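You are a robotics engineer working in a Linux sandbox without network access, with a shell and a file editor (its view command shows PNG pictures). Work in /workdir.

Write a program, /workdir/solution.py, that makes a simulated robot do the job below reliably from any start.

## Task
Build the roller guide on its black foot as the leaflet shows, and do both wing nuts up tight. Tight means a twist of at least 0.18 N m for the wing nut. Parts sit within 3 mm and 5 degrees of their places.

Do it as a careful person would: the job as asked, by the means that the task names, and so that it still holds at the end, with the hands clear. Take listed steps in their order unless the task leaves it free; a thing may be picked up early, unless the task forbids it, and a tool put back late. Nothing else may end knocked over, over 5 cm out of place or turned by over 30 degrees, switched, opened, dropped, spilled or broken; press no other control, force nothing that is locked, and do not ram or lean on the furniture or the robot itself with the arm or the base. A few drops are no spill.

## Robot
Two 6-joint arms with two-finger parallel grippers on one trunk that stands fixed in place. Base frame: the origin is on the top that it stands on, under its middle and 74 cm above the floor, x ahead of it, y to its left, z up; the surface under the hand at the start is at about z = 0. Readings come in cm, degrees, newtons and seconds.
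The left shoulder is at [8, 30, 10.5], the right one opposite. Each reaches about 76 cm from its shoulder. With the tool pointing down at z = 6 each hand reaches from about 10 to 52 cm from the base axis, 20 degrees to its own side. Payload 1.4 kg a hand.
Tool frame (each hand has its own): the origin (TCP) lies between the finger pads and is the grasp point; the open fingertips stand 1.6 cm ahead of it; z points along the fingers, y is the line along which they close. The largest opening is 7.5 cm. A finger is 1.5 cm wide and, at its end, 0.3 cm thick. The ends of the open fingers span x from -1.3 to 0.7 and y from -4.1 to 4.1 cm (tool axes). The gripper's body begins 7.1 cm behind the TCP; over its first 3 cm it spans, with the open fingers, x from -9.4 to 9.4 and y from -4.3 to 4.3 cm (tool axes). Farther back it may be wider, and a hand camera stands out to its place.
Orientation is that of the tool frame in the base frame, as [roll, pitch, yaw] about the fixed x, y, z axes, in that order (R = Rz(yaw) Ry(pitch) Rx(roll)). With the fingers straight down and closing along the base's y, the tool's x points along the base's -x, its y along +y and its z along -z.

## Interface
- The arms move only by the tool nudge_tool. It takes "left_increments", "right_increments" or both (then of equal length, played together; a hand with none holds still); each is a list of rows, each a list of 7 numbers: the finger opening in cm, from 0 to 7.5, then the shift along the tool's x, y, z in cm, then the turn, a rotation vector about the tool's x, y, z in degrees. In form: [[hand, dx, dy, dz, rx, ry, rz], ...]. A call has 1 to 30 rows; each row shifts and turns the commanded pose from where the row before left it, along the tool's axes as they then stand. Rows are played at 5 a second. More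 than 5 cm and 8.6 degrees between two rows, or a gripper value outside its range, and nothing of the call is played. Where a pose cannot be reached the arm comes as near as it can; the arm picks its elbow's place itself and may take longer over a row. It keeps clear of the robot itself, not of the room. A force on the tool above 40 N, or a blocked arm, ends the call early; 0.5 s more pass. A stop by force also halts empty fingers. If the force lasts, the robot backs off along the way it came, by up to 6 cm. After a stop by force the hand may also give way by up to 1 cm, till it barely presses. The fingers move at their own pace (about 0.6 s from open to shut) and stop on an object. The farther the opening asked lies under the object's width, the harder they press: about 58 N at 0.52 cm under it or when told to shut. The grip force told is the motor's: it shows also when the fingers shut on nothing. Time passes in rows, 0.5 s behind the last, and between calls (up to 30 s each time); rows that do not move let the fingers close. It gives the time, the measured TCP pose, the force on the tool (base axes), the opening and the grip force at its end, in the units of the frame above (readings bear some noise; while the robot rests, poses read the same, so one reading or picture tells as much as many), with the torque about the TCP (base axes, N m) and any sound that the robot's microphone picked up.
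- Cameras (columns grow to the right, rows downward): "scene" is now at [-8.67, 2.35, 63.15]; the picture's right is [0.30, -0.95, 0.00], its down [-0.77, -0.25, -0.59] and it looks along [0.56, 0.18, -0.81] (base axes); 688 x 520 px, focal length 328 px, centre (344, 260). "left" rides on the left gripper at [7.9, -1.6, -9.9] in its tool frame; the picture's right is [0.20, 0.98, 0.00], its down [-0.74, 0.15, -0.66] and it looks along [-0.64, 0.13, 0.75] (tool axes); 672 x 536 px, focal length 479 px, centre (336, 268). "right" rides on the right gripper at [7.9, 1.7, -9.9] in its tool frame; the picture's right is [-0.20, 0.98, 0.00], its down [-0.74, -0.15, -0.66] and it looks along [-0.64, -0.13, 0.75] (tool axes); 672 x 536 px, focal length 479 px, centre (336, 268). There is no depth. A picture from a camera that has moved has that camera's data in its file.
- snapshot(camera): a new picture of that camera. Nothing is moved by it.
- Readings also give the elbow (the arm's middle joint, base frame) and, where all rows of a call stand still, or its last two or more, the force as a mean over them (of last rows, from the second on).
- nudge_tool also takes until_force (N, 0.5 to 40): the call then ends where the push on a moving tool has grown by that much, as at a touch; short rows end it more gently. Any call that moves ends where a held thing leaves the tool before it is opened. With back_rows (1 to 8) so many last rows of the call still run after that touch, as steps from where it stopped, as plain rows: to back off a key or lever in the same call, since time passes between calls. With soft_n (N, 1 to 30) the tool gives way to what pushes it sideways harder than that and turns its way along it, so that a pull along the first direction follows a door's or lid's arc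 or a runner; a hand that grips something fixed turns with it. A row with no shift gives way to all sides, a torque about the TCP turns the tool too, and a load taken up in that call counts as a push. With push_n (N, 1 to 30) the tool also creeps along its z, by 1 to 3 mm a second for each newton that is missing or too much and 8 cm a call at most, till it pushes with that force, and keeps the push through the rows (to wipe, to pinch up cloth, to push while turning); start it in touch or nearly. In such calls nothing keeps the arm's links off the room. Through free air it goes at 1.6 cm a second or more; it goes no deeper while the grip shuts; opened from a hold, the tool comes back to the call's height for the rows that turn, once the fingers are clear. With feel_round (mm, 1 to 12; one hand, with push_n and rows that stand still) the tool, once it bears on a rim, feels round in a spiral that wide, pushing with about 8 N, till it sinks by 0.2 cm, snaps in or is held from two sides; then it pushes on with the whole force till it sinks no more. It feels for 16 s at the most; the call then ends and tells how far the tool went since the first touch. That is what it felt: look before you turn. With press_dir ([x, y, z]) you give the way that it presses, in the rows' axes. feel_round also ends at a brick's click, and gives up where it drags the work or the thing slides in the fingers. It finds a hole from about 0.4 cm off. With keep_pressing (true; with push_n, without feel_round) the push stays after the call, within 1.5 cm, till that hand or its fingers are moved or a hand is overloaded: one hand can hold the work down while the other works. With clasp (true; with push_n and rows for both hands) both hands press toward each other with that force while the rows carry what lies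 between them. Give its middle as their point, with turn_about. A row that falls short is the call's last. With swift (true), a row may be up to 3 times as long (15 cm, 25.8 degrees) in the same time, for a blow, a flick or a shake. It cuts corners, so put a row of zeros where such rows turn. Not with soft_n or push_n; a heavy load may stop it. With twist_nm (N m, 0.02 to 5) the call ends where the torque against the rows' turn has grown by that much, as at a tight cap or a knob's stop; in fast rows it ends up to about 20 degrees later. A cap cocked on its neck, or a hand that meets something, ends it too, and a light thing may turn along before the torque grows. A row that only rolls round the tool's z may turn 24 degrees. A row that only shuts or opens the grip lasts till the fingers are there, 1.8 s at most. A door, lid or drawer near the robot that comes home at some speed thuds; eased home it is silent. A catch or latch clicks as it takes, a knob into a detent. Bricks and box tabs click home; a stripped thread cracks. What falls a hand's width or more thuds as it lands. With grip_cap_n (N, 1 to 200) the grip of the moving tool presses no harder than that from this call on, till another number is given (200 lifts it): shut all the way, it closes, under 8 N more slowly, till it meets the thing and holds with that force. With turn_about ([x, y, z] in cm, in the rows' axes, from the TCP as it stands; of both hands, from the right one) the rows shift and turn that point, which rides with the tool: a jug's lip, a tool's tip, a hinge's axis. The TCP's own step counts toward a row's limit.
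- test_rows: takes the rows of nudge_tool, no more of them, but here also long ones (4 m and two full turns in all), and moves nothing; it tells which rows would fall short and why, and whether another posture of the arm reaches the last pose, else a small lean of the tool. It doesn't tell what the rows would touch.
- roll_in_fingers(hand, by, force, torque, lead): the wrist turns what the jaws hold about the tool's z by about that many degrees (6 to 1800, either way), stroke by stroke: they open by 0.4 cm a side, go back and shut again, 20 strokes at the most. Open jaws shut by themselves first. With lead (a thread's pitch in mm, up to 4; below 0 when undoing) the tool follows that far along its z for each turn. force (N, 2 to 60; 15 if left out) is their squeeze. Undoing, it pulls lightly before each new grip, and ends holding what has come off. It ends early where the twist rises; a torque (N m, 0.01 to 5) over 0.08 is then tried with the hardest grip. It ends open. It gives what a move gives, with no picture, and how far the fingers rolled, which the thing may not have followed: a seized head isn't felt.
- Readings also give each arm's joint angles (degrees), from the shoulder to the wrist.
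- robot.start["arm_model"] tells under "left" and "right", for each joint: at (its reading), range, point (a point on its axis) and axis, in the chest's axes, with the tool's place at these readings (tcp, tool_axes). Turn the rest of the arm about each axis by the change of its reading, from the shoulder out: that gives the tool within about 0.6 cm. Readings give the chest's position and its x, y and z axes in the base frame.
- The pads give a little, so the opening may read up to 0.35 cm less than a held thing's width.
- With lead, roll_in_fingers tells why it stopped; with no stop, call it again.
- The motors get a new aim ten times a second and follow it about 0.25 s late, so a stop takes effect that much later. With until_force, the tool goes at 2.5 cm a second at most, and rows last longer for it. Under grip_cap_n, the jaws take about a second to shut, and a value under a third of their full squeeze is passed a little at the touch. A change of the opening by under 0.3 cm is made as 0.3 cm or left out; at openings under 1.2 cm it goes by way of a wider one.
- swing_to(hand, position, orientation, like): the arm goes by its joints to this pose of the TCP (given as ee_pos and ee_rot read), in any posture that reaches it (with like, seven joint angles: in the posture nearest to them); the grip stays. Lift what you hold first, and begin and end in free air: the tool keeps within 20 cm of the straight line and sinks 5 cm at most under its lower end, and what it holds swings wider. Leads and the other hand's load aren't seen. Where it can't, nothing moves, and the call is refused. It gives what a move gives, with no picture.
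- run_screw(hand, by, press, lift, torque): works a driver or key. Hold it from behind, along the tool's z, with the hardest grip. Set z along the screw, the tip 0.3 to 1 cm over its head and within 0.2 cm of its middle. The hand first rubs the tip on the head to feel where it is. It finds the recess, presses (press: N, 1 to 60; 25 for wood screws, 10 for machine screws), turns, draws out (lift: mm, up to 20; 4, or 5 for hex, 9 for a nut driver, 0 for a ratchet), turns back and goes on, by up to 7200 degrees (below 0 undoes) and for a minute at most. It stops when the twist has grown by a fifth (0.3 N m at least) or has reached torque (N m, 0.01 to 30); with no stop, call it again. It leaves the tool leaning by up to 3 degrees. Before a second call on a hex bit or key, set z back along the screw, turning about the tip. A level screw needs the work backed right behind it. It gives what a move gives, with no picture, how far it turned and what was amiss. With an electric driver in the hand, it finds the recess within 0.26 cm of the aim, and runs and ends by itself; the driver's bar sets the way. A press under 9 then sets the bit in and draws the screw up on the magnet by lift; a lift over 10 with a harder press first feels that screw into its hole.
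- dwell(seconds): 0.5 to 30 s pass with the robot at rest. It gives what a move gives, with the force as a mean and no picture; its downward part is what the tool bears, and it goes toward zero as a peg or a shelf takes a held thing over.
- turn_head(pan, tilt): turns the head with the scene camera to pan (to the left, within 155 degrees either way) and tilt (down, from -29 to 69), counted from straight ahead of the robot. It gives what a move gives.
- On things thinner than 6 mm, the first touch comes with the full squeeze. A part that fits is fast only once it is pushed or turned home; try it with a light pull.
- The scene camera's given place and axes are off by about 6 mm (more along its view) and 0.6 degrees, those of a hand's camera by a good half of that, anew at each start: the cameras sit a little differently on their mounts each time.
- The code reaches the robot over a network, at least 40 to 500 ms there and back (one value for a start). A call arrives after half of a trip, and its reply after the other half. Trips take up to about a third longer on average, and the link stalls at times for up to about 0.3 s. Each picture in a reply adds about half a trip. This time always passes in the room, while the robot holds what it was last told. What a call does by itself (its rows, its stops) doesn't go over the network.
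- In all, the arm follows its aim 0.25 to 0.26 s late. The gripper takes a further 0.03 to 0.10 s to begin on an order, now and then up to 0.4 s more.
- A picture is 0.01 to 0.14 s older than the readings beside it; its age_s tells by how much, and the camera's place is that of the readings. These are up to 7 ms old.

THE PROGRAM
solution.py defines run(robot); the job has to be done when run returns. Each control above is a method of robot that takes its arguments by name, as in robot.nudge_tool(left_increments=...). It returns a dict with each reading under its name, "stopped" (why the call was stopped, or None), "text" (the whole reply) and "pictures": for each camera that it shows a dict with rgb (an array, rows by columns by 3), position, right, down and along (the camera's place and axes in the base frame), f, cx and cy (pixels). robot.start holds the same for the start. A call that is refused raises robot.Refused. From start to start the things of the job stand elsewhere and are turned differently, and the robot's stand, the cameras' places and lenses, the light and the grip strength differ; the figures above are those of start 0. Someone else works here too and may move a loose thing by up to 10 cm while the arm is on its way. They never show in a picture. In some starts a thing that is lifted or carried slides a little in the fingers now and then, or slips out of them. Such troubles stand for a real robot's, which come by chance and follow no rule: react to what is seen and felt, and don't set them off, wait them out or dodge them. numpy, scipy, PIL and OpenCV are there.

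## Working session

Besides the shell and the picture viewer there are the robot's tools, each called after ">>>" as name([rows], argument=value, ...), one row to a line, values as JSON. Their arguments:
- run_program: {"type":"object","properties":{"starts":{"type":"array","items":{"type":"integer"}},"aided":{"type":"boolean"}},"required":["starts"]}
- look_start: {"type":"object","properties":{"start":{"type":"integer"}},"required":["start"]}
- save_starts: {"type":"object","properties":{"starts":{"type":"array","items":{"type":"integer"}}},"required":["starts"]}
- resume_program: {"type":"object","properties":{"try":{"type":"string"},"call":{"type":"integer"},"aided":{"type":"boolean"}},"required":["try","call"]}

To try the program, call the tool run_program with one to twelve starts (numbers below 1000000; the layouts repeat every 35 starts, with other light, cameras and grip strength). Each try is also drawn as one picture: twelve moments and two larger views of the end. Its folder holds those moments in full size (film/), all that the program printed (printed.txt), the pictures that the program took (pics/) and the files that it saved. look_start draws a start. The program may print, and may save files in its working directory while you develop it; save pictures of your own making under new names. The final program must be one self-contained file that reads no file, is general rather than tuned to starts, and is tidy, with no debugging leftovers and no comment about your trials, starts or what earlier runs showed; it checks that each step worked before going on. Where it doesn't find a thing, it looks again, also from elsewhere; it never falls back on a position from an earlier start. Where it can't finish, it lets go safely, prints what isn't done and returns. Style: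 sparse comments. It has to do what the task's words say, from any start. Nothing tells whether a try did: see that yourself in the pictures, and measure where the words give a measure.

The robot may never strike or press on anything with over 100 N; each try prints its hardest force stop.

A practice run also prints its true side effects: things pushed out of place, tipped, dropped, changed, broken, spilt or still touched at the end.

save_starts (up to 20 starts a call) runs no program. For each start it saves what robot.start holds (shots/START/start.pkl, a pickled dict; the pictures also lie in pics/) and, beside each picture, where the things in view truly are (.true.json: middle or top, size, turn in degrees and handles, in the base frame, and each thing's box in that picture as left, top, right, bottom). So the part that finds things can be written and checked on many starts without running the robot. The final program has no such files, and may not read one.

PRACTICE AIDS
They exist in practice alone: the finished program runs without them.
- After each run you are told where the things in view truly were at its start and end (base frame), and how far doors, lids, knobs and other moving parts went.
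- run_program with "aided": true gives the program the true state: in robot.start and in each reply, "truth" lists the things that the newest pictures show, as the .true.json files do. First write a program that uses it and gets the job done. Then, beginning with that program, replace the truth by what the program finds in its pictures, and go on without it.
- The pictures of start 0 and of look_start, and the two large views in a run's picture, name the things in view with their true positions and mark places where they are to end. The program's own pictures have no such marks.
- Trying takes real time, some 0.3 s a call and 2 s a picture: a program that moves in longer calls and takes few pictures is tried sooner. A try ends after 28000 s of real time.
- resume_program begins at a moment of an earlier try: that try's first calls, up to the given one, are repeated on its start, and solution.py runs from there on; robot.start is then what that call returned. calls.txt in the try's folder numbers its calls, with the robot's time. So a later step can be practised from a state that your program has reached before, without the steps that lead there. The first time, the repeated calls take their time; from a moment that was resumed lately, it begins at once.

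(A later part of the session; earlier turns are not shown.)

```bash
cd /workdir; cat dev/src/h_spot.py dev/src/i_plan.py
```

```text
# ---------------------------------------------------------------- finding things

HOLDERS = ("stand", "board", "tray")
ROUND = ("axle", "washer", "bush", "roller", "spacer")
NESTS = {"stand": ("axle", [(x, 0, 0.4) for x in STAND_HOLES]),
         "board": ("washer", [(x, -3, 1.7) for x in BOARD_PEGS]),
         "tray": ("spacer", [(x, 0, 0.8) for x in TRAY_PEGS])}
DECKS = {"foot": FOOT_TOP, "stand": 2.2, "board": 0.8, "tray": 0.8}
Sighting = namedtuple("Sighting", "merit kind pose")


def postures(kind):
    """The ways a thing can rest, each as (pose, the yaws worth trying)."""
    radius, _, length = SHAPES[kind].corners.max(0)
    lying = frame((-length / 2, 0, radius)) @ hinge(1, np.pi / 2)
    half = np.arange(0, 180, 12) * DEG
    if kind == "nut":
        return [(np.eye(4), half), (frame((0, 0.85, 0.68)) @ hinge(0, 100 * DEG), np.r_[half, half + np.pi])]
    if kind == "axle":
        return [(lying, half)]
    if kind in ROUND:
        return [(np.eye(4), np.zeros(1))] + [(lying, half)] * (kind != "washer")
    return [(np.eye(4), np.arange(0, 180, 6) * DEG)]


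def clouds(kind, pose):
    return [apply(pose, solid.corners) for solid in SHAPES[kind].solids]


def over(thing, pose, point):
    """Whether a point lies above the foot or a holder."""
    return np.all(np.abs(apply(inverse(pose), point[None])[0, :2]) < SHAPES[thing].corners.max(0)[:2])


def find_leaflet(picture):
    """The likeliest pose of the leaflet in a scene picture, and its merit."""
    red, blue, light = np.moveaxis(picture.colour - picture.wood, -1, 0)
    woody = ((np.abs(red) < 0.06) & (np.abs(blue) < 0.06) & (light > -0.5)).astype(np.float32)
    edges = (np.hypot(*(norm(slope) for slope in picture.slopes)) > 5 * picture.faint).astype(np.float32)
    printed = np.minimum(cv2.GaussianBlur(edges, (0, 0), 2.5) / 0.4, 1) * (1 - woody)

    def on_sheet(across, heights):
        return np.array([(0.58 * z, y, z) for y in across for z in heights])

    across, heights = np.linspace(-19, 19, 9), np.linspace(2, 24.5, 7)
    cues = ((on_sheet(across, heights), printed, 2), (on_sheet((-24.5, 24.5), heights), printed, -1),
            (on_sheet(across, [0.9]), woody, -1), (on_sheet(across, [0]) - 1.5 * X, woody, 1))
    tries = np.mgrid[20:90:2.5, -60:61:3, -70:71:7].reshape(3, -1).T
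    for step in (1, 0.3, 0):
        poses = inverse(picture.pose) @ frame(tries * (1, 1, 0)) @ hinge(2, tries[:, 2] * DEG)
        merits = sum(weight * sample(image, picture.project(apply(poses, points))).mean(1)
                     for points, image, weight in cues)
        best = tries[merits.argmax()]
        tries = best + step * np.mgrid[-3:3:9j, -3:3:9j, -7:7:9j].reshape(3, -1).T
    return merits.max(), standing(*best[:2], 0, best[2] * DEG)


def locate_leaflet(pictures):
    """The leaflet's pose from the picture that shows it best, drawn to its edges."""
    (_, pose), picture = max(((find_leaflet(picture), picture) for picture in pictures), key=lambda entry: entry[0][0])
    shape, cov = SHAPES["leaflet"], np.diag(slack(2.5, 0.3, 1.0, 4) ** 2)
    expected = inverse(picture.pose) @ pose
    guesses = search(picture, shape, expected, cov, np.ones(picture.size[::-1], np.float32), np.random.default_rng(0))
    fit = max((Fit(picture, shape, expected, cov, [], guess) for _, guess in guesses + [(0, expected)]),
              key=lambda fit: fit.score)
    pose = picture.pose @ fit.pose if fit.score > 0.5 else pose
    return standing(*pose[:2, 3], 0, heading(pose))


def swollen(mask, cells):
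    disc = cv2.getStructuringElement(cv2.MORPH_ELLIPSE, (2 * cells + 1,) * 2)
    return cv2.dilate(mask.astype(np.uint8), disc) > 0


class TopView:
    """A picture laid onto the table's plane, in which things are spotted by their silhouettes."""

    CELL = 0.15

    def __init__(self, picture, camera, low, high, screens=()):
        self.eye, self.low = camera[:3, 3], np.asarray(low, float)
        cells = np.dstack(np.meshgrid(*(np.arange(a, b, self.CELL) for a, b in zip(low, high)), [0.0]))
        seen = apply(inverse(camera), cells)
        pixels = picture.project(seen)
        self.shown = picture.inside(pixels, 0) & (seen[..., 2] > 2)
        for solid, to_solid in screens:
            self.shown[self.shown] = ~solid.hides(apply(to_solid, seen[self.shown]), to_solid[:3, 3], 0.25)
        colour = sample(picture.colour - picture.wood.astype(np.float32), pixels)
        change = colour
        for scale in ((0.08, 0.08, 0.5), (0.05, 0.06, 0.2)):
            woody = (norm(change / scale) < 1) & self.shown
            weight = woody[..., None].astype(np.float32)
            sums = cv2.blur(np.dstack([colour * weight, weight]), (45, 45))
            change = colour - sums[..., :3] / (sums[..., 3:] + 0.02)
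        red, blue, light = np.moveaxis(change, -1, 0)
        self.odd = (norm(change / (0.06, 0.07, 0.22)) > 1) | ~self.shown
        self.blue = blue - red > 0.48
        self.orange = (red > 0.15) & (red > -0.55 * blue)
        self.gold = (blue < -0.14) & ~self.orange
        self.black = (light < -0.55) & (blue > 0.05) & ~swollen(self.blue, 2)
        self.grey = self.odd & ~swollen(self.blue | self.orange | self.gold, 2)
        self.white = self.odd & (light > -0.05) & ~self.gold
        self.ground, self.dim = ~self.odd | self.blue, light < -0.8

    def cells(self, points):
        reach = self.eye[2] / np.maximum(self.eye[2] - points[..., 2:], 3)
        return ((self.eye + (points - self.eye) * reach)[..., :2] - self.low) / self.CELL

    def paint(self, canvas, clouds, corner=0, grow=0):
        """Draw the silhouettes of clouds of points."""
        for points in clouds:
            hull = cv2.convexHull((16 * (self.cells(points) - corner)).astype(np.int32))
            cv2.fillConvexPoly(canvas, hull, 1, shift=4)
            if grow:
                cv2.polylines(canvas, [hull], True, 1, int(2 * grow / self.CELL), shift=4)
        return canvas

    def silhouette(self, clouds, grow=0):
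        return self.paint(np.zeros(self.shown.shape, np.uint8), clouds, grow=grow) > 0

    def hide(self, clouds, grow):
        self.shown &= ~self.silhouette(clouds, grow)

    def place(self, cell, height):
        """The point at a height that is seen in front of a cell."""
        return self.eye + (np.r_[self.low + self.CELL * cell, 0] - self.eye) * (1 - height / self.eye[2])

    def matches(self, kind, mask, cell, scope, decks):
        """For each way a thing may rest near a cell, how much of a mask it explains, and the sighting."""
        shape = SHAPES[kind]
        rim = int(max(0.6, 0.25 * shape.radius) / self.CELL)
        for rest, yaws in postures(kind):
            middle = apply(rest, shape.middle[None])[0, 2]
            deck = max([DECKS[thing] for thing, pose in decks
                        if over(thing, pose, self.place(cell, DECKS[thing] + middle))], default=0)
            spot = frame(self.place(cell, deck + middle) - middle * Z)
            half = int(norm(self.cells(apply(spot @ rest, shape.corners)) - cell).max() * 1.15) + rim
            size = (2 * (half + scope) + 1,) * 2
            shown, filled = (cv2.getRectSubPix(np.pad(image, 1).view(np.uint8), size, (cell + 1).tolist(), None, cv2.CV_32F)
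                             for image in (self.shown, mask & self.shown))
            for yaw in yaws:
                pose = spot @ hinge(2, yaw) @ rest
                stamp = self.paint(np.zeros((2 * half + 1,) * 2, np.float32), clouds(kind, pose), cell - half)
                hits, area, near = (cv2.matchTemplate(image, pattern, cv2.TM_CCORR) for image, pattern in
                                    ((filled, stamp), (shown, stamp), (filled, np.float32(swollen(stamp, rim)))))
                merits = hits / (np.maximum(area, 0.5 * area + 0.4 * stamp.sum()) + near - hits)
                _, merit, _, best = cv2.minMaxLoc(merits)
                shift = self.place(cell + best - scope, deck + middle) - self.place(cell, deck + middle)
                merit -= 0.07 * (lean(rest) > 1)
                yield merit ** 2 * hits[best[::-1]], Sighting(merit, kind, frame(shift) @ pose)

    def spot(self, kinds, seeds, mask, areas, least, decks=()):
        """Things that fill the mask around those blobs of seeds whose area lies in a range."""
        _, labels, stats, _ = cv2.connectedComponentsWithStats((seeds & self.shown).view(np.uint8))
        sizes = stats[:, 4] * self.CELL ** 2
        found = []
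        for label in np.flatnonzero((sizes > areas[0]) & (sizes < areas[1])):
            blob = (labels == label) & seeds
            around = swollen(blob, 11) & ~swollen(blob, 5)
            if self.ground[around].mean() < 0.55 or blob[[0, -1]].any() or blob[:, [0, -1]].any():
                continue
            while (blob & self.shown).sum() * self.CELL ** 2 > areas[0]:
                cells = np.argwhere(blob & self.shown)[:, ::-1]
                cell, scope = cells.mean(0).round(), int(0.3 * np.ptp(cells, axis=0).max()) + 8
                matches = [match for kind in kinds for match in self.matches(kind, mask, cell, scope, decks)]
                _, best = max(matches, key=lambda match: match[0])
                covered = self.silhouette(clouds(best.kind, best.pose), 0.45)
                if best.merit < least or not (covered & blob & self.shown).any():
                    break
                found.append(best)
                blob &= ~covered
                if best.kind not in DECKS:
                    self.shown &= ~covered
        return found

    def big_things(self):
        """The foot and the holders."""
        laden = swollen(self.blue | self.gold | self.orange, 2)
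        found = self.spot(["foot"], self.black, self.odd & ~self.blue, (30, 400), 0.6)
        found += self.spot(HOLDERS, self.blue, laden, (20, 500), 0.5)
        for k, (merit, kind, pose) in enumerate(found):
            if kind == "board":
                pose = max(pose, pose @ hinge(2, np.pi), key=lambda T: self.gold[self.silhouette(
                    [apply(T @ frame(nest), SHAPES["washer"].corners) for nest in NESTS[kind][1]])].sum())
                found[k] = Sighting(merit, kind, pose)
        return found

    def parts(self, decks, close=False):
        """The parts on the table and on the decks, each given as (kind, pose). Steel on a deck shows only from close."""
        found = []
        for thing, pose in decks:
            if thing == "foot" and close:
                cells = self.silhouette(clouds(thing, pose), 0.3)
                self.ground |= cells
                self.grey &= ~(cells & swollen(self.dim, 1))
                self.hide(clouds(thing, pose)[1:] + [apply(pose, circle(0.75, FOOT_TOP, x)) for x in SOCKETS], 0.15)
            kind, nests = NESTS.get(thing, (None, ()))
            for nest in nests:
                cloud = clouds(kind, pose @ frame(nest))
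                cells = self.silhouette(cloud) & self.shown
                filling = self.gold if kind == "washer" else self.odd & ~self.blue
                merit = filling[cells].sum() / (cells.sum() + 20)
                if merit > (0.3 if thing == "tray" else 0.15):
                    found.append(Sighting(merit, kind, pose @ frame(nest)))
                    self.hide(cloud, 0.45)
        turned = ~swollen(~swollen(self.orange | self.white, 4), 3)
        found += self.spot(["roller", "bush"], self.orange, turned, (0.8, 40), 0.4, decks)
        found += self.spot(["washer"], self.gold, self.gold, (2, 20), 0.45, decks)
        for thing, pose in decks if not close else ():
            self.hide(clouds(thing, pose), 0.75)
        found += self.spot(["rail"], self.grey, self.grey, (20, 150), 0.55)
        return found + self.spot(["spacer", "nut", "axle"], self.grey, self.grey, (1.1, 25), 0.45, decks)
# ---------------------------------------------------------------- choosing grasps

# A seat's heights: the top of its pin, the narrow mouth, where the part is let go and where it rests.
Seat = namedtuple("Seat", "kind x top mouth release rest")
SEATS = ([Seat("axle", x, FOOT_TOP, FOOT_TOP, 0.45, 0.4) for x in SOCKETS]
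         + [Seat("washer", x, 5.8, 5.8, 4.4, 1.6) for x in SOCKETS]
         + [Seat("bush", x, 5.8, 5.8, 4.0, 1.9) for x in SOCKETS]
         + [Seat("roller", x, 5.8, 4.7, 3.4, 1.9) for x in SOCKETS]
         + [Seat("spacer", x, STUD_TOP, STUD_TOP, 5.0, 1.6) for x in STUDS]
         + [Seat("rail", 0.0, STUD_TOP, STUD_TOP, 4.8, 4.8)]
         + [Seat("nut", x, STUD_TOP, STUD_TOP, 6.1, 6.0) for x in STUDS])
# For each part: how high on it the pads lie, how much higher for a leaning hand, and its width there.
GRIPS = {"axle": (3.7, 1.0, 0.8), "washer": (-0.2, 0, 2.4), "bush": (1.3, 0.9, 1.4), "roller": (1.0, 0.9, 3.2),
         "spacer": (1.6, 1.0, 1.3), "rail": (0.9, 0, 3.0), "nut": (0.55, 0, 1.3)}
OVER_PINS, NUT_OPENING = 7.6, 5.0
PRESS, TWIST = 20.0, 0.55
SPINS = np.arange(0, 360, 15) * DEG
TILTS = np.r_[-65:45:5, 45:66:2.5] * DEG
STROKE_TILTS = np.array([0, 6, -6, 12, -12]) * DEG
Transfer = namedtuple("Transfer", "cost arm flip grasp width opening goal relay")
Stroke = namedtuple("Stroke", "ease tilt low high")


def upright(pose):
    return lean(pose) < 45 * DEG


def flips(kind, pose):
    """The frames in which a part looks alike; a lying tube can be stood on either end."""
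    if kind not in ROUND or upright(pose):
        return [np.eye(4)]
    return [np.eye(4), frame(SHAPES[kind].corners[:, 2].max() * Z) @ hinge(0, np.pi)]


def at_rest(kind, pose):
    """The pose in which a part settles that is let go just over the table."""
    rest, axis = (np.eye(4), 0) if upright(pose) else (postures(kind)[-1][0], 2)
    settled = hinge(2, np.arctan2(*pose[1::-1, axis]) - np.arctan2(*rest[1::-1, axis])) @ rest
    middle = SHAPES[kind].middle[None]
    return frame((apply(pose, middle) - apply(settled, middle))[0] * (1, 1, 0)) @ settled


def flat_washer(kind, pose):
    """Whether a part is so thin and lies so that the finger tips must touch what it lies on."""
    return kind == "washer" and pose[2, 3] < FOOT_TOP + 0.05


def grasps(kind, pose, tilt, along):
    """Tool poses in a part's frame that pinch it with level jaws and tilted fingers; and the width."""
    height, higher, width = GRIPS[kind]
    spins = SPINS if kind in ROUND else np.array([0, np.pi])
    if not upright(pose):
        spins = np.arctan2(-pose[2:3, 1], -pose[2:3, 0]) + np.pi * (tilt > 0)
        tilt += np.pi / 2 - np.pi * (tilt > 0)
        if kind == "nut":
            height, width = 1.3, 3.2
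    height += higher * np.clip(abs(tilt) / (15 * DEG) - 2.3, 0, 1.1)
    tools = pose @ frame((along, 0, height)) @ pointing(spins, tilt) @ frame(-PAD)
    floor = apply(pose, SHAPES[kind].corners)[:, 2].min() + 0.13
    if kind == "washer":
        floor = floor - 0.15 if flat_washer(kind, pose) else 0
    lift = (floor - apply(tools, finger_corners(width))[..., 2].min(1)).clip(0)
    return inverse(pose) @ raised(tools, lift)[lift < 0.7], width


def above(tools, height):
    """Tool poses higher up, and drawn back the more, the more they lean."""
    return frame(height * (Z - 0.25 * tools[..., :3, 2] * (1, 1, 0))) @ tools


def awkwardness(arm, q):
    """A cost for postures that twist the wrist or lie near the end of a joint's range."""
    room = arm.room(q)
    costs = (q[..., 4] / (60 * DEG)) ** 2 + (q[..., 5] / (120 * DEG)) ** 2 + (2 - room / (6 * DEG)).clip(0) ** 2
    return np.where(room > 2.5 * DEG, costs, np.inf)


def cheapest(arm, stages, opening, obstacles, doubt=0.0, bound=np.inf):
    """Of several ways, each a row of tool poses, the index and cost of the best. Doubt shuffles them."""
    best = None
    if stages.size:
        q = arm.reach(stages)
        costs = awkwardness(arm, q).max(1) + doubt * np.random.default_rng(int(100 * doubt)).random(len(q))
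        for k in np.argsort(costs):
            if costs[k] >= bound:
                break
            space = clearance(arm, q[k], opening, obstacles).min()
            cost = costs[k] + 1.5 * max(2.2 - space, 0) ** 2 + 10 * max(SNUG - space, 0)
            if space > -0.3 and cost < bound:
                best, bound = k, cost
    return best, bound


def seat_poses(foot, seat):
    """The poses in which a part may be let go at its seat."""
    return foot @ standing(seat.x, 0, seat.release) @ hinge(2, SPINS[::12] if seat.kind == "rail" else SPINS)


def putting(goals, grasp):
    """For each goal, the tool's poses at it, part way up and clear of the pins."""
    heights = np.outer(np.maximum(OVER_PINS - goals[:, 2, 3], 2.5), (0, 0.4, 1))
    return raised((goals @ grasp)[:, None], heights)


def turning(arm, foot, x, height, yaws, tilt):
    """The postures that hold a nut at a height on a stud, with the hand at some yaws."""
    place = apply(foot, np.array([(x, 0, height + GRIPS["nut"][0])]))[0]
    return arm.reach(frame(place) @ pointing(yaws, tilt) @ frame(-PAD))


def plan_stroke(arm, foot, x, obstacles, tilts, least):
    """The tilt with which a hand can give the nut on a stud half a turn, and its least and greatest yaw."""
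    stud = apply(foot, x * X[None])[0] - arm.base
    bearing = np.arctan2(stud[1], stud[0])
    yaws, best = bearing + np.arange(-130, 131, 5) * DEG, None
    for tilt in tilts if norm(stud[:2]) < 48 else ():
        q, higher = (turning(arm, foot, x, height, yaws, tilt) for height in (6.2, 7.4))
        ease = np.minimum(arm.room(q), arm.room(higher)) / (8 * DEG)
        free = ease > 0
        space = np.minimum(clearance(arm, q[free], NUT_OPENING, obstacles),
                           self_gap(arm, q + arm.pushing(q, PAD, PRESS))[free])
        ease[free] = np.minimum(ease[free], 0.4 + 2 * (space - SNUG))
        windows = np.lib.stride_tricks.sliding_window_view(ease, 38).min(1).clip(max=0.8)
        k = np.argmax(windows - 0.02 * np.abs(yaws[:len(windows)] + np.pi / 2 - bearing))
        if windows[k] > (best.ease + 0.1 if best else least):
            spare = np.argmin(np.r_[ease[k:], 0] > min(least, 0.3)) - 1
            best = Stroke(windows[k], tilt, yaws[k], yaws[k + spare])
        if best and best.ease > 0.7:
            break
    return best


def best_transfer(arms, kind, pose, goals, obstacles, doubt=0.0, bound=np.inf):
    """The best way to take a part from a pose to one of its goals, or None.

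    Each arm comes with the cost of putting it to work and the tilts that it may use.
    """
    def slant(tilt):
        return abs(tilt) if upright(pose) == upright(goals[0]) else max(abs(tilt), np.pi / 2 - abs(tilt))

    best = None
    options = [(switch + (slant(tilt) / (40 * DEG)) ** 2 + abs(along) / 2 + 2 * (play < 1), arm, tilt, along, play)
               for arm, switch, tilts in arms for tilt in tilts if slant(tilt) < 66 * DEG for play in (1.6, 0.8)
               for along in ((0, 2, -2) if kind == "rail" else (0,))]
    options.sort(key=lambda option: option[0])
    for (cost, arm, tilt, along, play), flip in itertools.product(options, flips(kind, pose)):
        if cost >= bound:
            break
        holds, width = grasps(kind, pose @ flip, tilt, along)
        tools = pose @ flip @ holds
        k, taking = cheapest(arm, np.stack([tools, above(tools, 2), above(tools, 5)], 1), width + play,
                             obstacles[arm], doubt, bound - cost)
        if k is not None:
            j, giving = cheapest(arm, putting(goals, holds[k]), width + 1.4, obstacles[arm], 0, bound - cost - taking)
            if j is not None:
                bound = cost + taking + giving
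                best = Transfer(bound, arm, flip, holds[k], width, width + play, goals[j], False)
    return best
```

```bash
cd /workdir; cat dev/src/j_bench.py
```

```text
# ---------------------------------------------------------------- the bench

HIGH = np.array([0, -32, 78, 99, 0, 0]) * DEG
PARKED = np.array([115, 10, 60, 90, 0, 0]) * DEG
HEAD_SWEEPS = ([(45, 55), (0, 55), (-45, 55)], [(25, 48), (-20, 48), (70, 62), (-75, 66)])
SURE = 3.0
GOOD = {"nut": 0.5, "leaflet": 0.5}
NUDGE, SHOVE = slack(0.25, 0.01, 0.1, 2), slack(1.2, 0.01, 0.1, 8)


def good(body, fit):
    return fit.score > GOOD.get(body.kind, 0.6)


def merged(sightings):
    """One sighting for each group that shows the same thing, with the merits added up."""
    groups = []
    for sighting in sorted(sightings, key=lambda s: -s.merit):
        reach = 5.0 if sighting.kind in DECKS else 2.4
        group = next((g for g in groups if TINTS[g[0].kind] == TINTS[sighting.kind]
                      and norm(centre(g[0]) - centre(sighting)) < reach), None)
        group.append(sighting) if group else groups.append([sighting])
    for group in groups:
        parties = ([s for s in group if s.kind == leader.kind and upright(s.pose) == upright(leader.pose)]
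                   for leader in group)
        party = max(parties, key=lambda members: sum(s.merit ** 3 for s in members))
        shift = np.mean([centre(s) for s in party], 0) - centre(party[0])
        yield Sighting(sum(s.merit for s in party), party[0].kind, frame(shift * (1, 1, 0)) @ party[0].pose)


def centre(sighting):
    return apply(sighting.pose, SHAPES[sighting.kind].middle[None])[0]


class Bench:
    """The things on the table as far as they are known, and the ways of looking at them."""

    def __init__(self, robot):
        self.robot, self.belief = robot, Belief()
        self.arms = [Arm(robot, name, self.belief) for name in ("left", "right")]
        self.bodies, self.built, self.calibrated = [], [], []
        self.foot = self.leaflet = None
        self.surveys = 0
        for arm in self.arms:
            jaws = self.add("jaws", np.eye(4), slack(0.02, 0.02, 0.1, 0.1), arm)
            view = View(robot.start["pictures"][arm.name], arm, arm.opening)
            fit = view.measure(jaws, [])
            if fit.score > 0.3:
                self.belief.update(view.relative(jaws), fit)
            self.forget(jaws)

    def add(self, kind, pose, sigmas, holder=None, trust=0.0):
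        self.bodies.append(Body(self.belief, kind, pose, sigmas, holder, trust))
        return self.bodies[-1]

    def forget(self, body):
        for child in [other for other in self.bodies if other.holder is body]:
            self.forget(child)
        if body in self.bodies:
            self.bodies.remove(body)
            self.belief.spare.append(body.part)

    def loose(self):
        """The holders and the parts that are neither built in nor held."""
        kept = [self.foot, self.leaflet] + self.built + [arm.load for arm in self.arms]
        return [body for body in self.bodies if body not in kept]

    def obstacles(self, mover, *ignored):
        """Points on the things and on the other arm; with no mover, on all of the robot's stand."""
        points = [apply(body.pose(), BACKDROP if body is self.leaflet else body.shape.skin)
                  for body in self.bodies if body not in ignored and body.holder not in self.arms]
        points += [COLUMN + arm.base * (1, 1, 0) for arm in self.arms if arm is not mover]
        return np.vstack(points + [TRUNK] * (mover is None))

    # ------------------------------------------------------------ moving

    def travel(self, arm, goal, grip=None):
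        """Go to a posture, over the things on the table."""
        opening, obstacles = max(arm.opening, grip or 0), self.obstacles(arm)
        path, margin = route(arm, arm.q, goal, opening, obstacles)
        if margin < -0.3:
            ends = [np.r_[q[0], HIGH[1:]] for q in (arm.q, goal)]
            legs = [route(arm, a, b, opening, obstacles) for a, b in zip([arm.q] + ends, ends + [goal])]
            if min(leg[1] for leg in legs) > margin:
                path, margin = np.vstack([leg[0] for leg in legs]), min(leg[1] for leg in legs)
        if margin < -0.3:
            say('route margin', margin)
        self.move(arm, path, 3.5, grip=grip)

    def move(self, arm, path, pace, **options):
        if not arm.follow(path, pace, **options):
            raise Setback(f"the {arm.name} arm was stopped: {arm.stopped}")

    def rise(self, arm, height, pace=1.5):
        """Lift the hand, swerving where it cannot go straight up."""
        start = arm.pose()
        for back in (0, 0.25, -0.25, 0.6, -0.6, 1.2):
            way = height * (Z - back * unit((start[:3, 3] - arm.base) * (1, 1, 0)))
            path = arm.line(raised(start, min(height, 2.0)), frame(way) @ start)
            if (arm.room(path).min() > min(arm.room(arm.q), 2 * DEG) - DEG
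                    and self_gap(arm, path).min() > min(self_gap(arm, arm.q) - 0.2, 0.3)):
                break
        else:
            path = arm.lowered(arm.q, np.zeros((1, 3)), start[2, 3] + height)
        self.move(arm, path, pace)

    def park(self, arm):
        parked = PARKED * (np.sign(arm.base[1]), 1, 1, 1, 1, 1)
        if norm(arm.q - parked) > 10 * DEG:
            high = np.r_[arm.q[0], HIGH[1:]]
            rise = route(arm, arm.q, high, arm.opening, self.obstacles(arm))[0] if self.bodies else high
            self.move(arm, np.vstack([rise, np.r_[parked[0], HIGH[1:]], parked]), 4.0)

    # ------------------------------------------------------------ the scene camera

    def survey(self):
        """Find everything anew, with the arms out of the way."""
        for arm in self.arms:
            self.park(arm)
        pictures = []
        for pan, tilt in HEAD_SWEEPS[self.surveys % 2]:
            self.robot.turn_head(pan=pan, tilt=tilt)
            pictures.append(Picture(self.robot.snapshot(camera="scene")["pictures"]["scene"]))
        self.surveys += 1
        if not self.leaflet:
            self.leaflet = self.add("leaflet", locate_leaflet(pictures), slack(1.2, 0.05, 0.5, 2))
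        for body in self.loose():
            self.forget(body)
        tops = [self.table_in(picture) for picture in pictures]
        bigs = [[s for s in top.big_things() if self.on_bench(centre(s))] for top in tops]
        decks = {s.kind: s for s in sorted(merged(sum(bigs, [])), key=lambda s: s.merit)}.values()
        for deck in decks:
            self.enter(deck._replace(merit=deck.merit / len(tops)), 1.1)
        if not self.foot:
            raise Lost("the foot was not seen")
        parts = []
        for top, own in zip(tops, bigs):
            own = dict(next((s for s in own if s.kind == deck.kind and norm(centre(s) - centre(deck)) < 4), deck)[1:]
                       for deck in decks)
            foot = nearest_twin(own.get("foot", self.foot.pose()), self.foot.pose())
            top.hide([cloud for body in self.built for cloud in clouds(body.kind, foot @ body.local())], 0.9)
            parts += [s for s in top.parts(own.items()) if self.on_bench(centre(s))]
        for part in sorted(merged(parts), key=lambda s: -s.merit):
            self.enter(part._replace(merit=part.merit / len(tops)), 1.1)
        say('survey', *['%s(%.0f,%.0f)%.1f' % (b.kind[:3], *b.middle()[:2], b.trust) for b in self.bodies])

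    def table_in(self, picture):
        top = TopView(picture, picture.pose, (-25, -70), (88, 85))
        for arm in self.arms:
            top.hide(arm_clouds(arm, arm.q, arm.opening), 1.2)
        top.hide([solid.corners for solid in POLE], 1.5)
        top.hide([apply(self.leaflet.pose(), np.array(leaflet(18)))], 1.0)
        return top

    def on_bench(self, place):
        behind = apply(inverse(self.leaflet.pose()), place[None])[0, 0]
        return -68 < behind < 16 and min(norm(place - arm.base) for arm in self.arms) < 75

    def enter(self, sighting, error):
        """Take a sighting into the list of things."""
        trust, kind, pose = sighting
        if kind == "foot":
            if not self.foot:
                far_end_first = pose if pose[:2, 0] @ (self.arms[0].base - pose[:3, 3])[:2] > 0 else pose @ hinge(2, np.pi)
                self.foot = self.add(kind, far_end_first, slack(error, yaw=4), trust=trust)
            elif not self.foot.trust or norm(centre(sighting) - self.foot.middle()) < 15:
                pose = nearest_twin(pose, self.foot.pose())
                if norm(gap(pose, self.foot.pose()) * (1, 1, 0, 0, 0, 12)) > 3.5:
                    self.foot.reset(pose, slack(1.6, yaw=6))
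            return
        for holder in self.bodies:
            nested, nests = NESTS.get(holder.kind, (None, ()))
            for nest in nests if nested == kind and upright(pose) else ():
                if norm(pose[:3, 3] - apply(holder.pose(), np.array([nest]))[0]) < 2.2 and abs(pose[2, 3] - nest[2]) < 0.1:
                    for twin in [b for b in self.bodies if b.holder is holder and norm(b.local()[:3, 3] - nest) < 1]:
                        self.forget(twin)
                    self.add(kind, frame(nest), slack(0.1, 0.02, 1.0 if kind == "axle" else 0.2), holder, trust)
                    return
        if trust < 0.35 and any(body.trust > trust and norm(apply(body.pose(), body.shape.skin) - centre(sighting)).min()
                                < 1.6 for body in self.loose() if body.kind not in DECKS or pose[2, 3] < 0.75):
            return
        yaw = 30 if kind == "nut" else 12 if not upright(pose) else 0 if kind in ROUND else 5
        body = self.add(kind, pose, slack(error, yaw=yaw), trust=trust)
        if kind in NESTS and sum(part.kind == NESTS[kind][0] for part in self.built) < len(NESTS[kind][1]):
            for nest in NESTS[kind][1]:
                self.enter(Sighting(0.01, NESTS[kind][0], body.pose() @ frame(nest)), error)

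    # ------------------------------------------------------------ the hand cameras

    def look(self, arm):
        view = View(self.robot.snapshot(camera=arm.name)["pictures"][arm.name], arm, arm.opening)
        arm.q = view.q
        return view

    def track(self, view, body, *drifts, wary=False):
        """Learn from a body in a picture; if it fits badly, allow that it has drifted. Gives the fit."""
        fit, drifted = view.measure(body, self.bodies), None
        for drift in drifts:
            if wary or fit.score < 0.75:
                other = view.measure(body, self.bodies, drift)
                if other.score > max(fit.score + 0.07, 0.45) and other.length > 0.6 * fit.length:
                    fit, drifted = other, drift
        before = body.local()
        if fit.score > 0.45 and (body.trust >= SURE or good(body, fit)):
            if drifted is not None:
                body.loosen(drifted)
            self.belief.update(view.relative(body), fit)
            body.trust = SURE
        note(body, fit, before, drifted)
        return fit

    def look_round(self, view, part, radius=13.0):
        """Make sure of the things that stand near a part; the large ones come first."""
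        place = part.middle()
        near = [body for body in self.loose() + [self.foot, self.leaflet] if body is not part and (
            body is part.holder or norm(apply(body.pose(), body.shape.skin) - place).min() < radius)]
        doubtful = []
        for body in sorted(near, key=lambda body: (body is not part.holder, -body.shape.radius)):
            if body.kind in DECKS or body.trust < SURE:
                fit = self.track(view, body, *[NUDGE] * (body.kind in DECKS))
                if body.trust < SURE and fit.share > 0.7 and body.kind in GRIPS and not body.holder:
                    doubtful.append(body)
        return doubtful

    def spot(self, view, place):
        """Enter the loose parts that a hand camera sees around a place."""
        top = TopView(view, view.camera(), place[:2] - 17, place[:2] + 17, view.gripper())
        decks = [(body.kind, body.pose()) for body in self.bodies if body.kind in DECKS]
        top.hide([apply(self.leaflet.pose(), np.array(leaflet(18)))], 1.0)
        top.hide([solid.corners + arm.base * (1, 1, 0) for arm in self.arms for solid in ARM_BASE] + [POLE[0].corners], 1.0)
        top.hide([cloud for body in self.built for cloud in clouds(body.kind, body.pose())], 0.3)
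        for sighting in (s for s in top.parts(decks, close=True) if self.on_bench(centre(s))):
            twins = [body for body in self.loose() if TINTS[body.kind] == TINTS[sighting.kind]
                     and norm(body.middle() - centre(sighting)) < 2.8]
            if all(twin.trust < SURE for twin in twins):
                for twin in twins:
                    self.forget(twin)
                say('spotted', sighting.kind, centre(sighting), sighting.merit)
                self.enter(sighting._replace(merit=1 + sighting.merit), 0.7)

    def viewpoints(self, arm, place, count):
        """Postures, unlike one another, from which the hand camera sees a place."""
        bearing = np.arctan2(*(place - arm.base)[1::-1])
        yaw, pitch, distance = np.array(list(itertools.product(
            (0, 45, -45, 80, -80), (10, 0, 25, 40, 55, -15, -30), (24, 20, 29, 36)))).T
        sight = unit(arm.nominal_mount[:3, 2] + 0.3 * Z + 0.1 * X)
        q = arm.reach(frame(place) @ pointing(bearing + yaw * DEG, pitch * DEG)
                      @ frame(-arm.nominal_mount[:3, 3] - np.outer(distance, sight)))
        free = (arm.room(q) > 4 * DEG) & (apply(arm.true(q), hand_corners(arm, OPEN))[..., 2].min(1) > 8.5)
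        space = np.zeros(len(q))
        space[free] = clearance(arm, q[free], OPEN, self.obstacles(arm))
        costs = np.abs(pitch) / 90 + (distance - 24).clip(0) / 12 + (pitch < 0) * 0.5 + 2 * (3.2 - space).clip(0)
        q, costs, chosen = q[space > 1.6], costs[space > 1.6], []
        for _ in range(min(count, len(q))):
            apart = np.min([norm(q - other) for other in chosen], 0) if chosen else -awkwardness(arm, q)
            chosen.append(q[np.argmax(apart - costs - 99 * (apart == 0) * bool(chosen))])
        for _ in range(len(chosen)):
            yield chosen.pop(int(np.argmin(norm(np.array(chosen) - arm.q)) if _ else 0))

    def make_way(self, arm):
        for other in self.arms:
            if other is not arm:
                self.park(other)

    def ready(self, arm, part):
        """Clear the way for an arm; at its first use, learn its errors by looking at a thing from all round."""
        self.make_way(arm)
        if arm not in self.calibrated:
            mark = self.foot if norm(self.foot.middle() - arm.base) < 56 else part
            seen = 0
            for q in self.viewpoints(arm, mark.middle() * (1, 1, 0.5), 7):
                self.travel(arm, q, OPEN)
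                view = self.look(arm)
                seen += good(mark, self.track(view, mark, SHOVE))
            if seen < 3:
                raise Lost(f"the {mark.kind} is not where it was seen")
            self.calibrated.append(arm)
```

```bash
cd /workdir; sed -n 1,330p dev/src/k_job.py
```

```text
# ---------------------------------------------------------------- moving parts about

PINCHED = np.array([0.06, 0.03, 0.06, 0.6 * DEG, 1.3 * DEG, 0.6 * DEG])
SLID = np.array([0.1, 0.01, 0.1, 0.3 * DEG, 6 * DEG, 0.3 * DEG])
DEPTH_DOUBT = {"spacer": 0.04, "roller": 0.08}
EASY = 7.0


class Handler(Bench):
    """Takes parts up and sets them down."""

    def __init__(self, robot):
        super().__init__(robot)
        self.stale, self.doubt = True, 0.0

    def recover(self):
        """Get the hands up out of whatever they were doing."""
        for arm in self.arms:
            if not arm.load and arm.grip == 0:
                arm.relax()
                arm.set_grip(min(arm.opening + 1.4, OPEN))
            lowest = arm.pose()[2, 3] - (5.5 if arm.load else 1.6)
            if lowest < OVER_PINS - 1:
                self.rise(arm, min(OVER_PINS - lowest, 6.0))

    def holds(self, arm):
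        return arm.opening > max(arm.load.width - 0.42, 0.3)

    def stock(self, kind):
        return [body for body in self.loose() if body.kind == kind and body.failures < 3]

    def candidate(self, kind):
        """The part to go for: a sure and near one, or failing that a thing of its colour."""
        if not self.stock(kind) and self.doubt > 1.5:
            grid = np.mgrid[-8:75:17, -55:65:17, 0:1].reshape(3, -1).T
            grid = sorted(filter(self.on_bench, grid), key=lambda place: (place[1] < -15, norm(place - self.foot.middle())))
            self.search(kind, [(self.foot.middle() * (1, 1, 0), 4)] + [(place, 1) for place in grid])
        parts = self.stock(kind) or [body for body in self.loose() if TINTS[body.kind] == TINTS[kind]
                                     and body.trust < 0.6 and not body.holder and body.failures < 3]
        if not parts:
            raise Lost(f"no {kind} was seen")
        return min(parts, key=lambda body: norm(body.middle() - self.arms[0].base) / 100
                   - min(body.trust, 0.3) * 4 + body.failures)

    def search(self, kind, places):
        """Look at places, each from so many sides, till one more part of a kind is found. False if none is."""
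        wanted = len(self.stock(kind)) + 1
        for place, sides in places:
            arm = min(self.arms, key=lambda arm: norm(place - arm.base) - 20 * (arm in self.calibrated))
            self.make_way(arm)
            for q in self.viewpoints(arm, place, sides):
                self.travel(arm, q, OPEN)
                view = self.look(arm)
                self.track(view, self.foot, NUDGE)
                self.spot(view, place)
                for part in self.stock(kind):
                    if 1 <= part.trust < SURE and not good(part, self.track(view, part)):
                        self.forget(part)
                if len(self.stock(kind)) >= wanted:
                    return True
        return False

    def choices(self):
        """The arms, each with the cost of putting it to work."""
        return [(arm, 0.7 * (arm not in self.calibrated) + 0.8 * (abs(arm.q[0]) > 110 * DEG)) for arm in self.arms]

    def stroke(self, arm, foot, x, tilts=STROKE_TILTS, least=0.4):
        return plan_stroke(arm, foot, x, self.obstacles(arm, self.foot, *self.built), tilts, least)

    def plan(self, part, seat):
        """How to take a part to its seat, or else to a free place from which that is more easily done."""
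        obstacles, best = {arm: self.obstacles(arm, part) for arm in self.arms}, None
        for rest, arms, goals in self.stations(part, seat, obstacles):
            transfer = best_transfer(arms, part.kind, part.pose(), goals, obstacles, self.doubt,
                                     best.cost - rest if best else np.inf)
            if transfer:
                best = transfer._replace(cost=transfer.cost + rest, relay=rest > 0)
            if best and best.cost < EASY + self.doubt + rest:
                break
        return best

    def stations(self, part, seat, obstacles):
        """Where a part may go: to its seat, to stand elsewhere, or to lie so that it can be stood up.

        Gives the cost of what is then left to do, the arms for the move, and the goals.
        """
        def handy(pose, arms, goals, bound):
            return len(goals) and best_transfer(arms, part.kind, pose, goals, obstacles, bound=bound)

        def stands(spot):
            yaws, twins = ([0], SPINS) if part.kind in ROUND else (SPINS[:12:2], SPINS[::12])
            return np.reshape([pose @ hinge(2, twins) for pose in spot @ hinge(2, yaws)
                               if part.kind != "axle" and handy(pose, fitters, seats, 5.5)], (-1, 4, 4))

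        foot, lying = self.foot.pose(), not upright(part.pose())
        seats = seat_poses(foot, seat)
        takers = fitters = [(arm, cost, TILTS) for arm, cost in self.choices()]
        if seat.kind == "nut":
            strokes = {arm: self.stroke(arm, foot, seat.x, least=0.3) for arm in self.arms}
            fitters = [(arm, cost, [strokes[arm].tilt]) for arm, cost in self.choices() if strokes[arm]]
        yield 0, fitters, seats
        spots = []
        for spot in self.free_places(part, [fitter[0] for fitter in fitters]):
            spots.append((spot, stands(spot)))
            if len(spots[-1][1]):
                yield 2.5, takers, spots[-1][1]
        for spot, goals in spots[:4] * lying:
            arms, goals = (fitters, seats) if part.kind == "axle" else (takers, goals)
            poses = [pose for pose in spot @ hinge(2, SPINS[::2]) @ postures(part.kind)[-1][0]
                     if handy(pose, arms, goals, EASY - 0.5)]
            if poses:
                yield 8.0, takers, np.array(poses)

    def free_places(self, part, fitters):
        """Some free places on the table, handy both from a part and for the arms that would fit it."""
        known = [body.middle() for body in self.bodies] + [arm.base for arm in self.arms]
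        hull = ConvexHull(np.array(known)[:, :2]).equations
        places = np.mgrid[8:56:2.5, -40:50:2.5, 0:1].reshape(3, -1).T
        room = KDTree(self.obstacles(None, part) * (1, 1, 0)).query(places)[0] - part.shape.radius
        free = (room > 2.0) & ((places[:, :2] @ hull[:, :2].T + hull[:, 2]).max(1) < -2)
        taker = min(self.arms, key=lambda arm: norm(part.middle() - arm.base))
        for arm in fitters:
            reach = [norm((places - one.base)[:, :2]) for one in (arm, taker)]
            costs = (np.abs(reach[0] - 31) - 6).clip(0) + 0.7 * (reach[1] - 38).clip(0) + 1.5 * (6 - room).clip(0)
            costs = np.where(free, costs + 0.1 * norm(places - part.middle()), np.inf)
            for _ in range(4):
                k = costs.argmin()
                if costs[k] < np.inf:
                    yield standing(*places[k], np.arctan2(*(places[k] - arm.base)[1::-1]))
                    costs[norm(places - places[k]) < 6] = np.inf

    def fetch(self, seat):
        """Take up a part for a seat, or move one nearer."""
        part = self.candidate(seat.kind)
        part.failures += 1
        transfer = self.plan(part, seat) if part.kind == seat.kind else None
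        say('plan', part.kind, part.middle(), *show(transfer))
        for _ in range(4):
            arm = transfer.arm if transfer else min(self.arms, key=lambda arm: norm(part.middle() - arm.base))
            self.ready(arm, part)
            if transfer:
                self.hover(part, transfer)
            else:
                for q in self.viewpoints(arm, part.middle(), 1):
                    self.travel(arm, q, OPEN)
            part = self.inspect(arm, part, seat.kind)
            transfer = self.plan(part, seat)
            say('replan', *show(transfer))
            if not transfer:
                raise Setback(f"no way to take the {part.kind}")
            step = gap(above(part.pose() @ transfer.flip @ transfer.grasp, 5), arm.pose())
            if transfer.arm is arm and norm(step[:3]) < 2.5 and norm(step[3:]) < 20 * DEG:
                break
        else:
            raise Setback(f"the {part.kind} could not be approached")
        part.reframe(transfer.flip)
        self.clasp(part, transfer)
        self.lift(part, transfer)
        if transfer.relay:
            self.set_down(arm, transfer.goal)

    def hover(self, part, transfer):
        goal = transfer.arm.reach(above(part.pose() @ transfer.flip @ transfer.grasp, 5))
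        self.travel(transfer.arm, goal, transfer.opening)

    def inspect(self, arm, part, kind):
        """Make sure of a part under the hand, or find one of the wanted kind nearby."""
        view, place = self.look(arm), part.middle()
        doubtful = self.look_round(view, part)
        if part.trust < SURE and not upright(part.pose()):
            self.spot(view, place)
        found = part in self.bodies and good(part, self.track(view, part, NUDGE if part.holder else SHOVE))
        if not found and part.holder and not good(part.holder, view.measure(part.holder, self.bodies)):
            raise Lost(f"the {part.holder.kind} is not where it was seen")
        for body in doubtful + [part] * (not found):
            self.forget(body)
        if doubtful or not found:
            self.spot(view, place)
        if found and part.kind == kind:
            return part
        for other in sorted(self.loose(), key=lambda body: norm(body.middle() - place)):
            if other.kind == kind and 1 <= other.trust < SURE and good(other, self.track(view, other)):
                return other
        raise Setback(f"no {kind} where one was expected")

    def clasp(self, part, transfer):
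        """Go down round a part and shut the fingers on it."""
        def tool():
            return part.pose() @ transfer.grasp

        def go_down(goal, height):
            if norm(goal[:3, 3] - arm.base) < 45:
                return self.move(arm, arm.line(above(goal, height), goal), 1.0)
            q, level = arm.reach(goal), apply(goal, PAD[None])[0, 2]
            self.move(arm, arm.lowered(arm.q, PAD[None], level + 4), 1.5)
            arm.edge_to(arm.lowered(q, PAD[None], level + 3))
            self.move(arm, arm.lowered(arm.q, PAD[None], level), 0.6)

        arm, offset, height = transfer.arm, np.zeros(3), 2.5
        if arm.grip != transfer.opening:
            arm.set_grip(transfer.opening)
        for _ in range(3):
            go_down(frame(offset) @ tool(), height)
            if self.track(self.look(arm), part, NUDGE, SHOVE).score < 0.35:
                raise Setback(f"the {part.kind} is not between the fingers")
            miss = (arm.pose() - tool())[:3, 3]
            say('at grasp', gap(arm.pose(), tool())[:3] * 10)
            if norm(miss / (0.35, 0.35, 0.22)) < 1:
                break
            offset, height = -0.5 * unit(miss) * min(norm(miss), 0.4), 1.0 + norm(miss)
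        if flat_washer(part.kind, part.pose()):
            self.move(arm, arm.lowered(arm.q, np.zeros((1, 3)), tool()[2, 3] - 0.4), 0.3)
        arm.set_grip(0)
        say('shut', arm.opening, arm.force)
        if not -0.45 < arm.opening - transfer.width < (0.9 if part.kind == "rail" else 0.25):
            raise Lost(f"the fingers did not close on the {part.kind}")

    def lift(self, part, transfer):
        """Lift a part, which the pads have centred and set square; how far off the camera it is stays in doubt."""
        arm, pads = transfer.arm, frame(PAD)
        miss = gap(part.pose() @ transfer.grasp @ pads, arm.pose() @ pads) * (1, 0, 1, 0, 1, 0)
        held = pads @ small(miss) @ inverse(transfer.grasp @ pads)
        sight = unit(apply(held, part.shape.middle[None])[0] - arm.nominal_mount[:3, 3]) * (1, 0, 1)
        part.reset(held, np.vstack([np.diag(PINCHED), np.r_[sight * DEPTH_DOUBT.get(part.kind, 0.18), 0, 0, 0]]), arm)
        arm.load, part.width = part, min(transfer.width, arm.opening + 0.15)
        self.rise(arm, 4)
        self.check_load(arm, self.look(arm))
        say('in hand', gap(part.local(), inverse(transfer.grasp)) * [10, 10, 10, 57.3, 57.3, 57.3])

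    def check_load(self, arm, view):
        """Follow a held part, which may have slid down between the pads."""
        if not self.holds(arm):
            raise Setback(f"the {arm.load.kind} slipped out")
        slide = np.vstack([np.diag(SLID), np.r_[arm.pose()[2, :3] * (0.4, 0, 0.4), 0, 0, 0]])
        if self.track(view, arm.load, slide, wary=True).score < 0.5:
            self.track(view, arm.load, np.vstack([2.5 * slide, np.diag(slack(0.05, 0.05, 8, 8))]))

    def let_go(self, arm, pose, sigmas, holder=None):
        part, arm.load = arm.load, None
        arm.set_grip(arm.opening + 1.5)
        part.reset(pose, sigmas, holder)
        return part

    def set_down(self, arm, goal):
        part = arm.load
        self.travel(arm, arm.reach(raised(goal, 4) @ inverse(part.local())))
        view = self.look(arm)
        self.check_load(arm, view)
        self.look_round(view, part)
        self.move(arm, arm.line(*(raised(goal, z) @ inverse(part.local()) for z in (1.0, -0.2))), 0.6)
        say('set down', part.pose()[:3, 3], arm.force)
        self.let_go(arm, at_rest(part.kind, part.pose()), slack(0.3, yaw=0 if part.kind in ROUND and upright(goal) else 6))
        part.failures = -1
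        self.rise(arm, 4)

    def put_aside(self, arm):
        """Set a held part down wherever there is room."""
        part, obstacles = arm.load, self.obstacles(arm)
        for spot, (rest, _) in itertools.product(self.free_places(part, [arm]), postures(part.kind)):
            rolls = SPINS if part.kind in ROUND and not upright(rest) else np.zeros(1)
            goals = (spot @ hinge(2, SPINS)[:, None] @ rest @ hinge(2, rolls)).reshape(-1, 4, 4)
            depth = -apply(goals @ inverse(part.local()), finger_corners(part.width))[..., 2].min(1)
            goals = raised(goals, depth.clip(0))[depth < 0.9]
            k, _ = cheapest(arm, raised((goals @ inverse(part.local()))[:, None], np.array([0, 4])),
                            part.width + 1.4, obstacles)
            if k is not None:
                return self.set_down(arm, goals[k])
        raise Setback(f"no room to set the {part.kind} down")


# ---------------------------------------------------------------- the job

PATIENCE = 6
OFFSETS = 0.17 * np.array([(0, 0), (1, 0), (-1, 0), (2, 0), (0.3, 0.9), (0.3, -0.9), (-2, 0), (0, 0), (1.5, 0.8), (1.5, -0.8)])


class Job(Handler):
    def vacant(self):
        return [seat for seat in SEATS if seat not in [part.seat for part in self.built]]

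    def nuts(self):
        return [part for part in self.built if part.kind == "nut"]

    def build(self):
        """Work till all is done; after a setback, begin the step anew and a little differently."""
        setbacks = 0
        for _ in range(120):
            try:
                if setbacks:
                    self.recover()
                for arm in self.arms:
                    if arm.load and not self.holds(arm):
                        self.retrieve(arm)
                if self.stale:
                    self.survey()
                    self.stale = False
                if not self.step():
                    return
                setbacks = 0
                keep(self)
            except (Setback, self.robot.Refused) as setback:
                say('SETBACK', setback)
                setbacks += 1
                self.stale |= isinstance(setback, Lost)
                if setbacks > PATIENCE:
                    raise
            self.doubt = 0.6 * setbacks
        raise Setback("too many setbacks")

    def step(self):
        """Do the next thing. False when nothing is left."""
        seat = next(iter(self.vacant()), None)
        holder = next((arm for arm in self.arms if arm.load), None)
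        nut = min(self.nuts(), key=lambda nut: (nut.tight, nut.tested), default=None)
        if holder:
            self.insert(holder, seat)
        elif nut and not (nut.tight and (seat or nut.tested)):
            self.screw(nut)
        elif seat:
            if seat.kind == "nut":
                self.make_room()
            self.fetch(seat)
            for arm in self.arms:
                if arm.load:
                    self.insert(arm, seat)
        else:
            return False
        return True

    def retrieve(self, arm):
```

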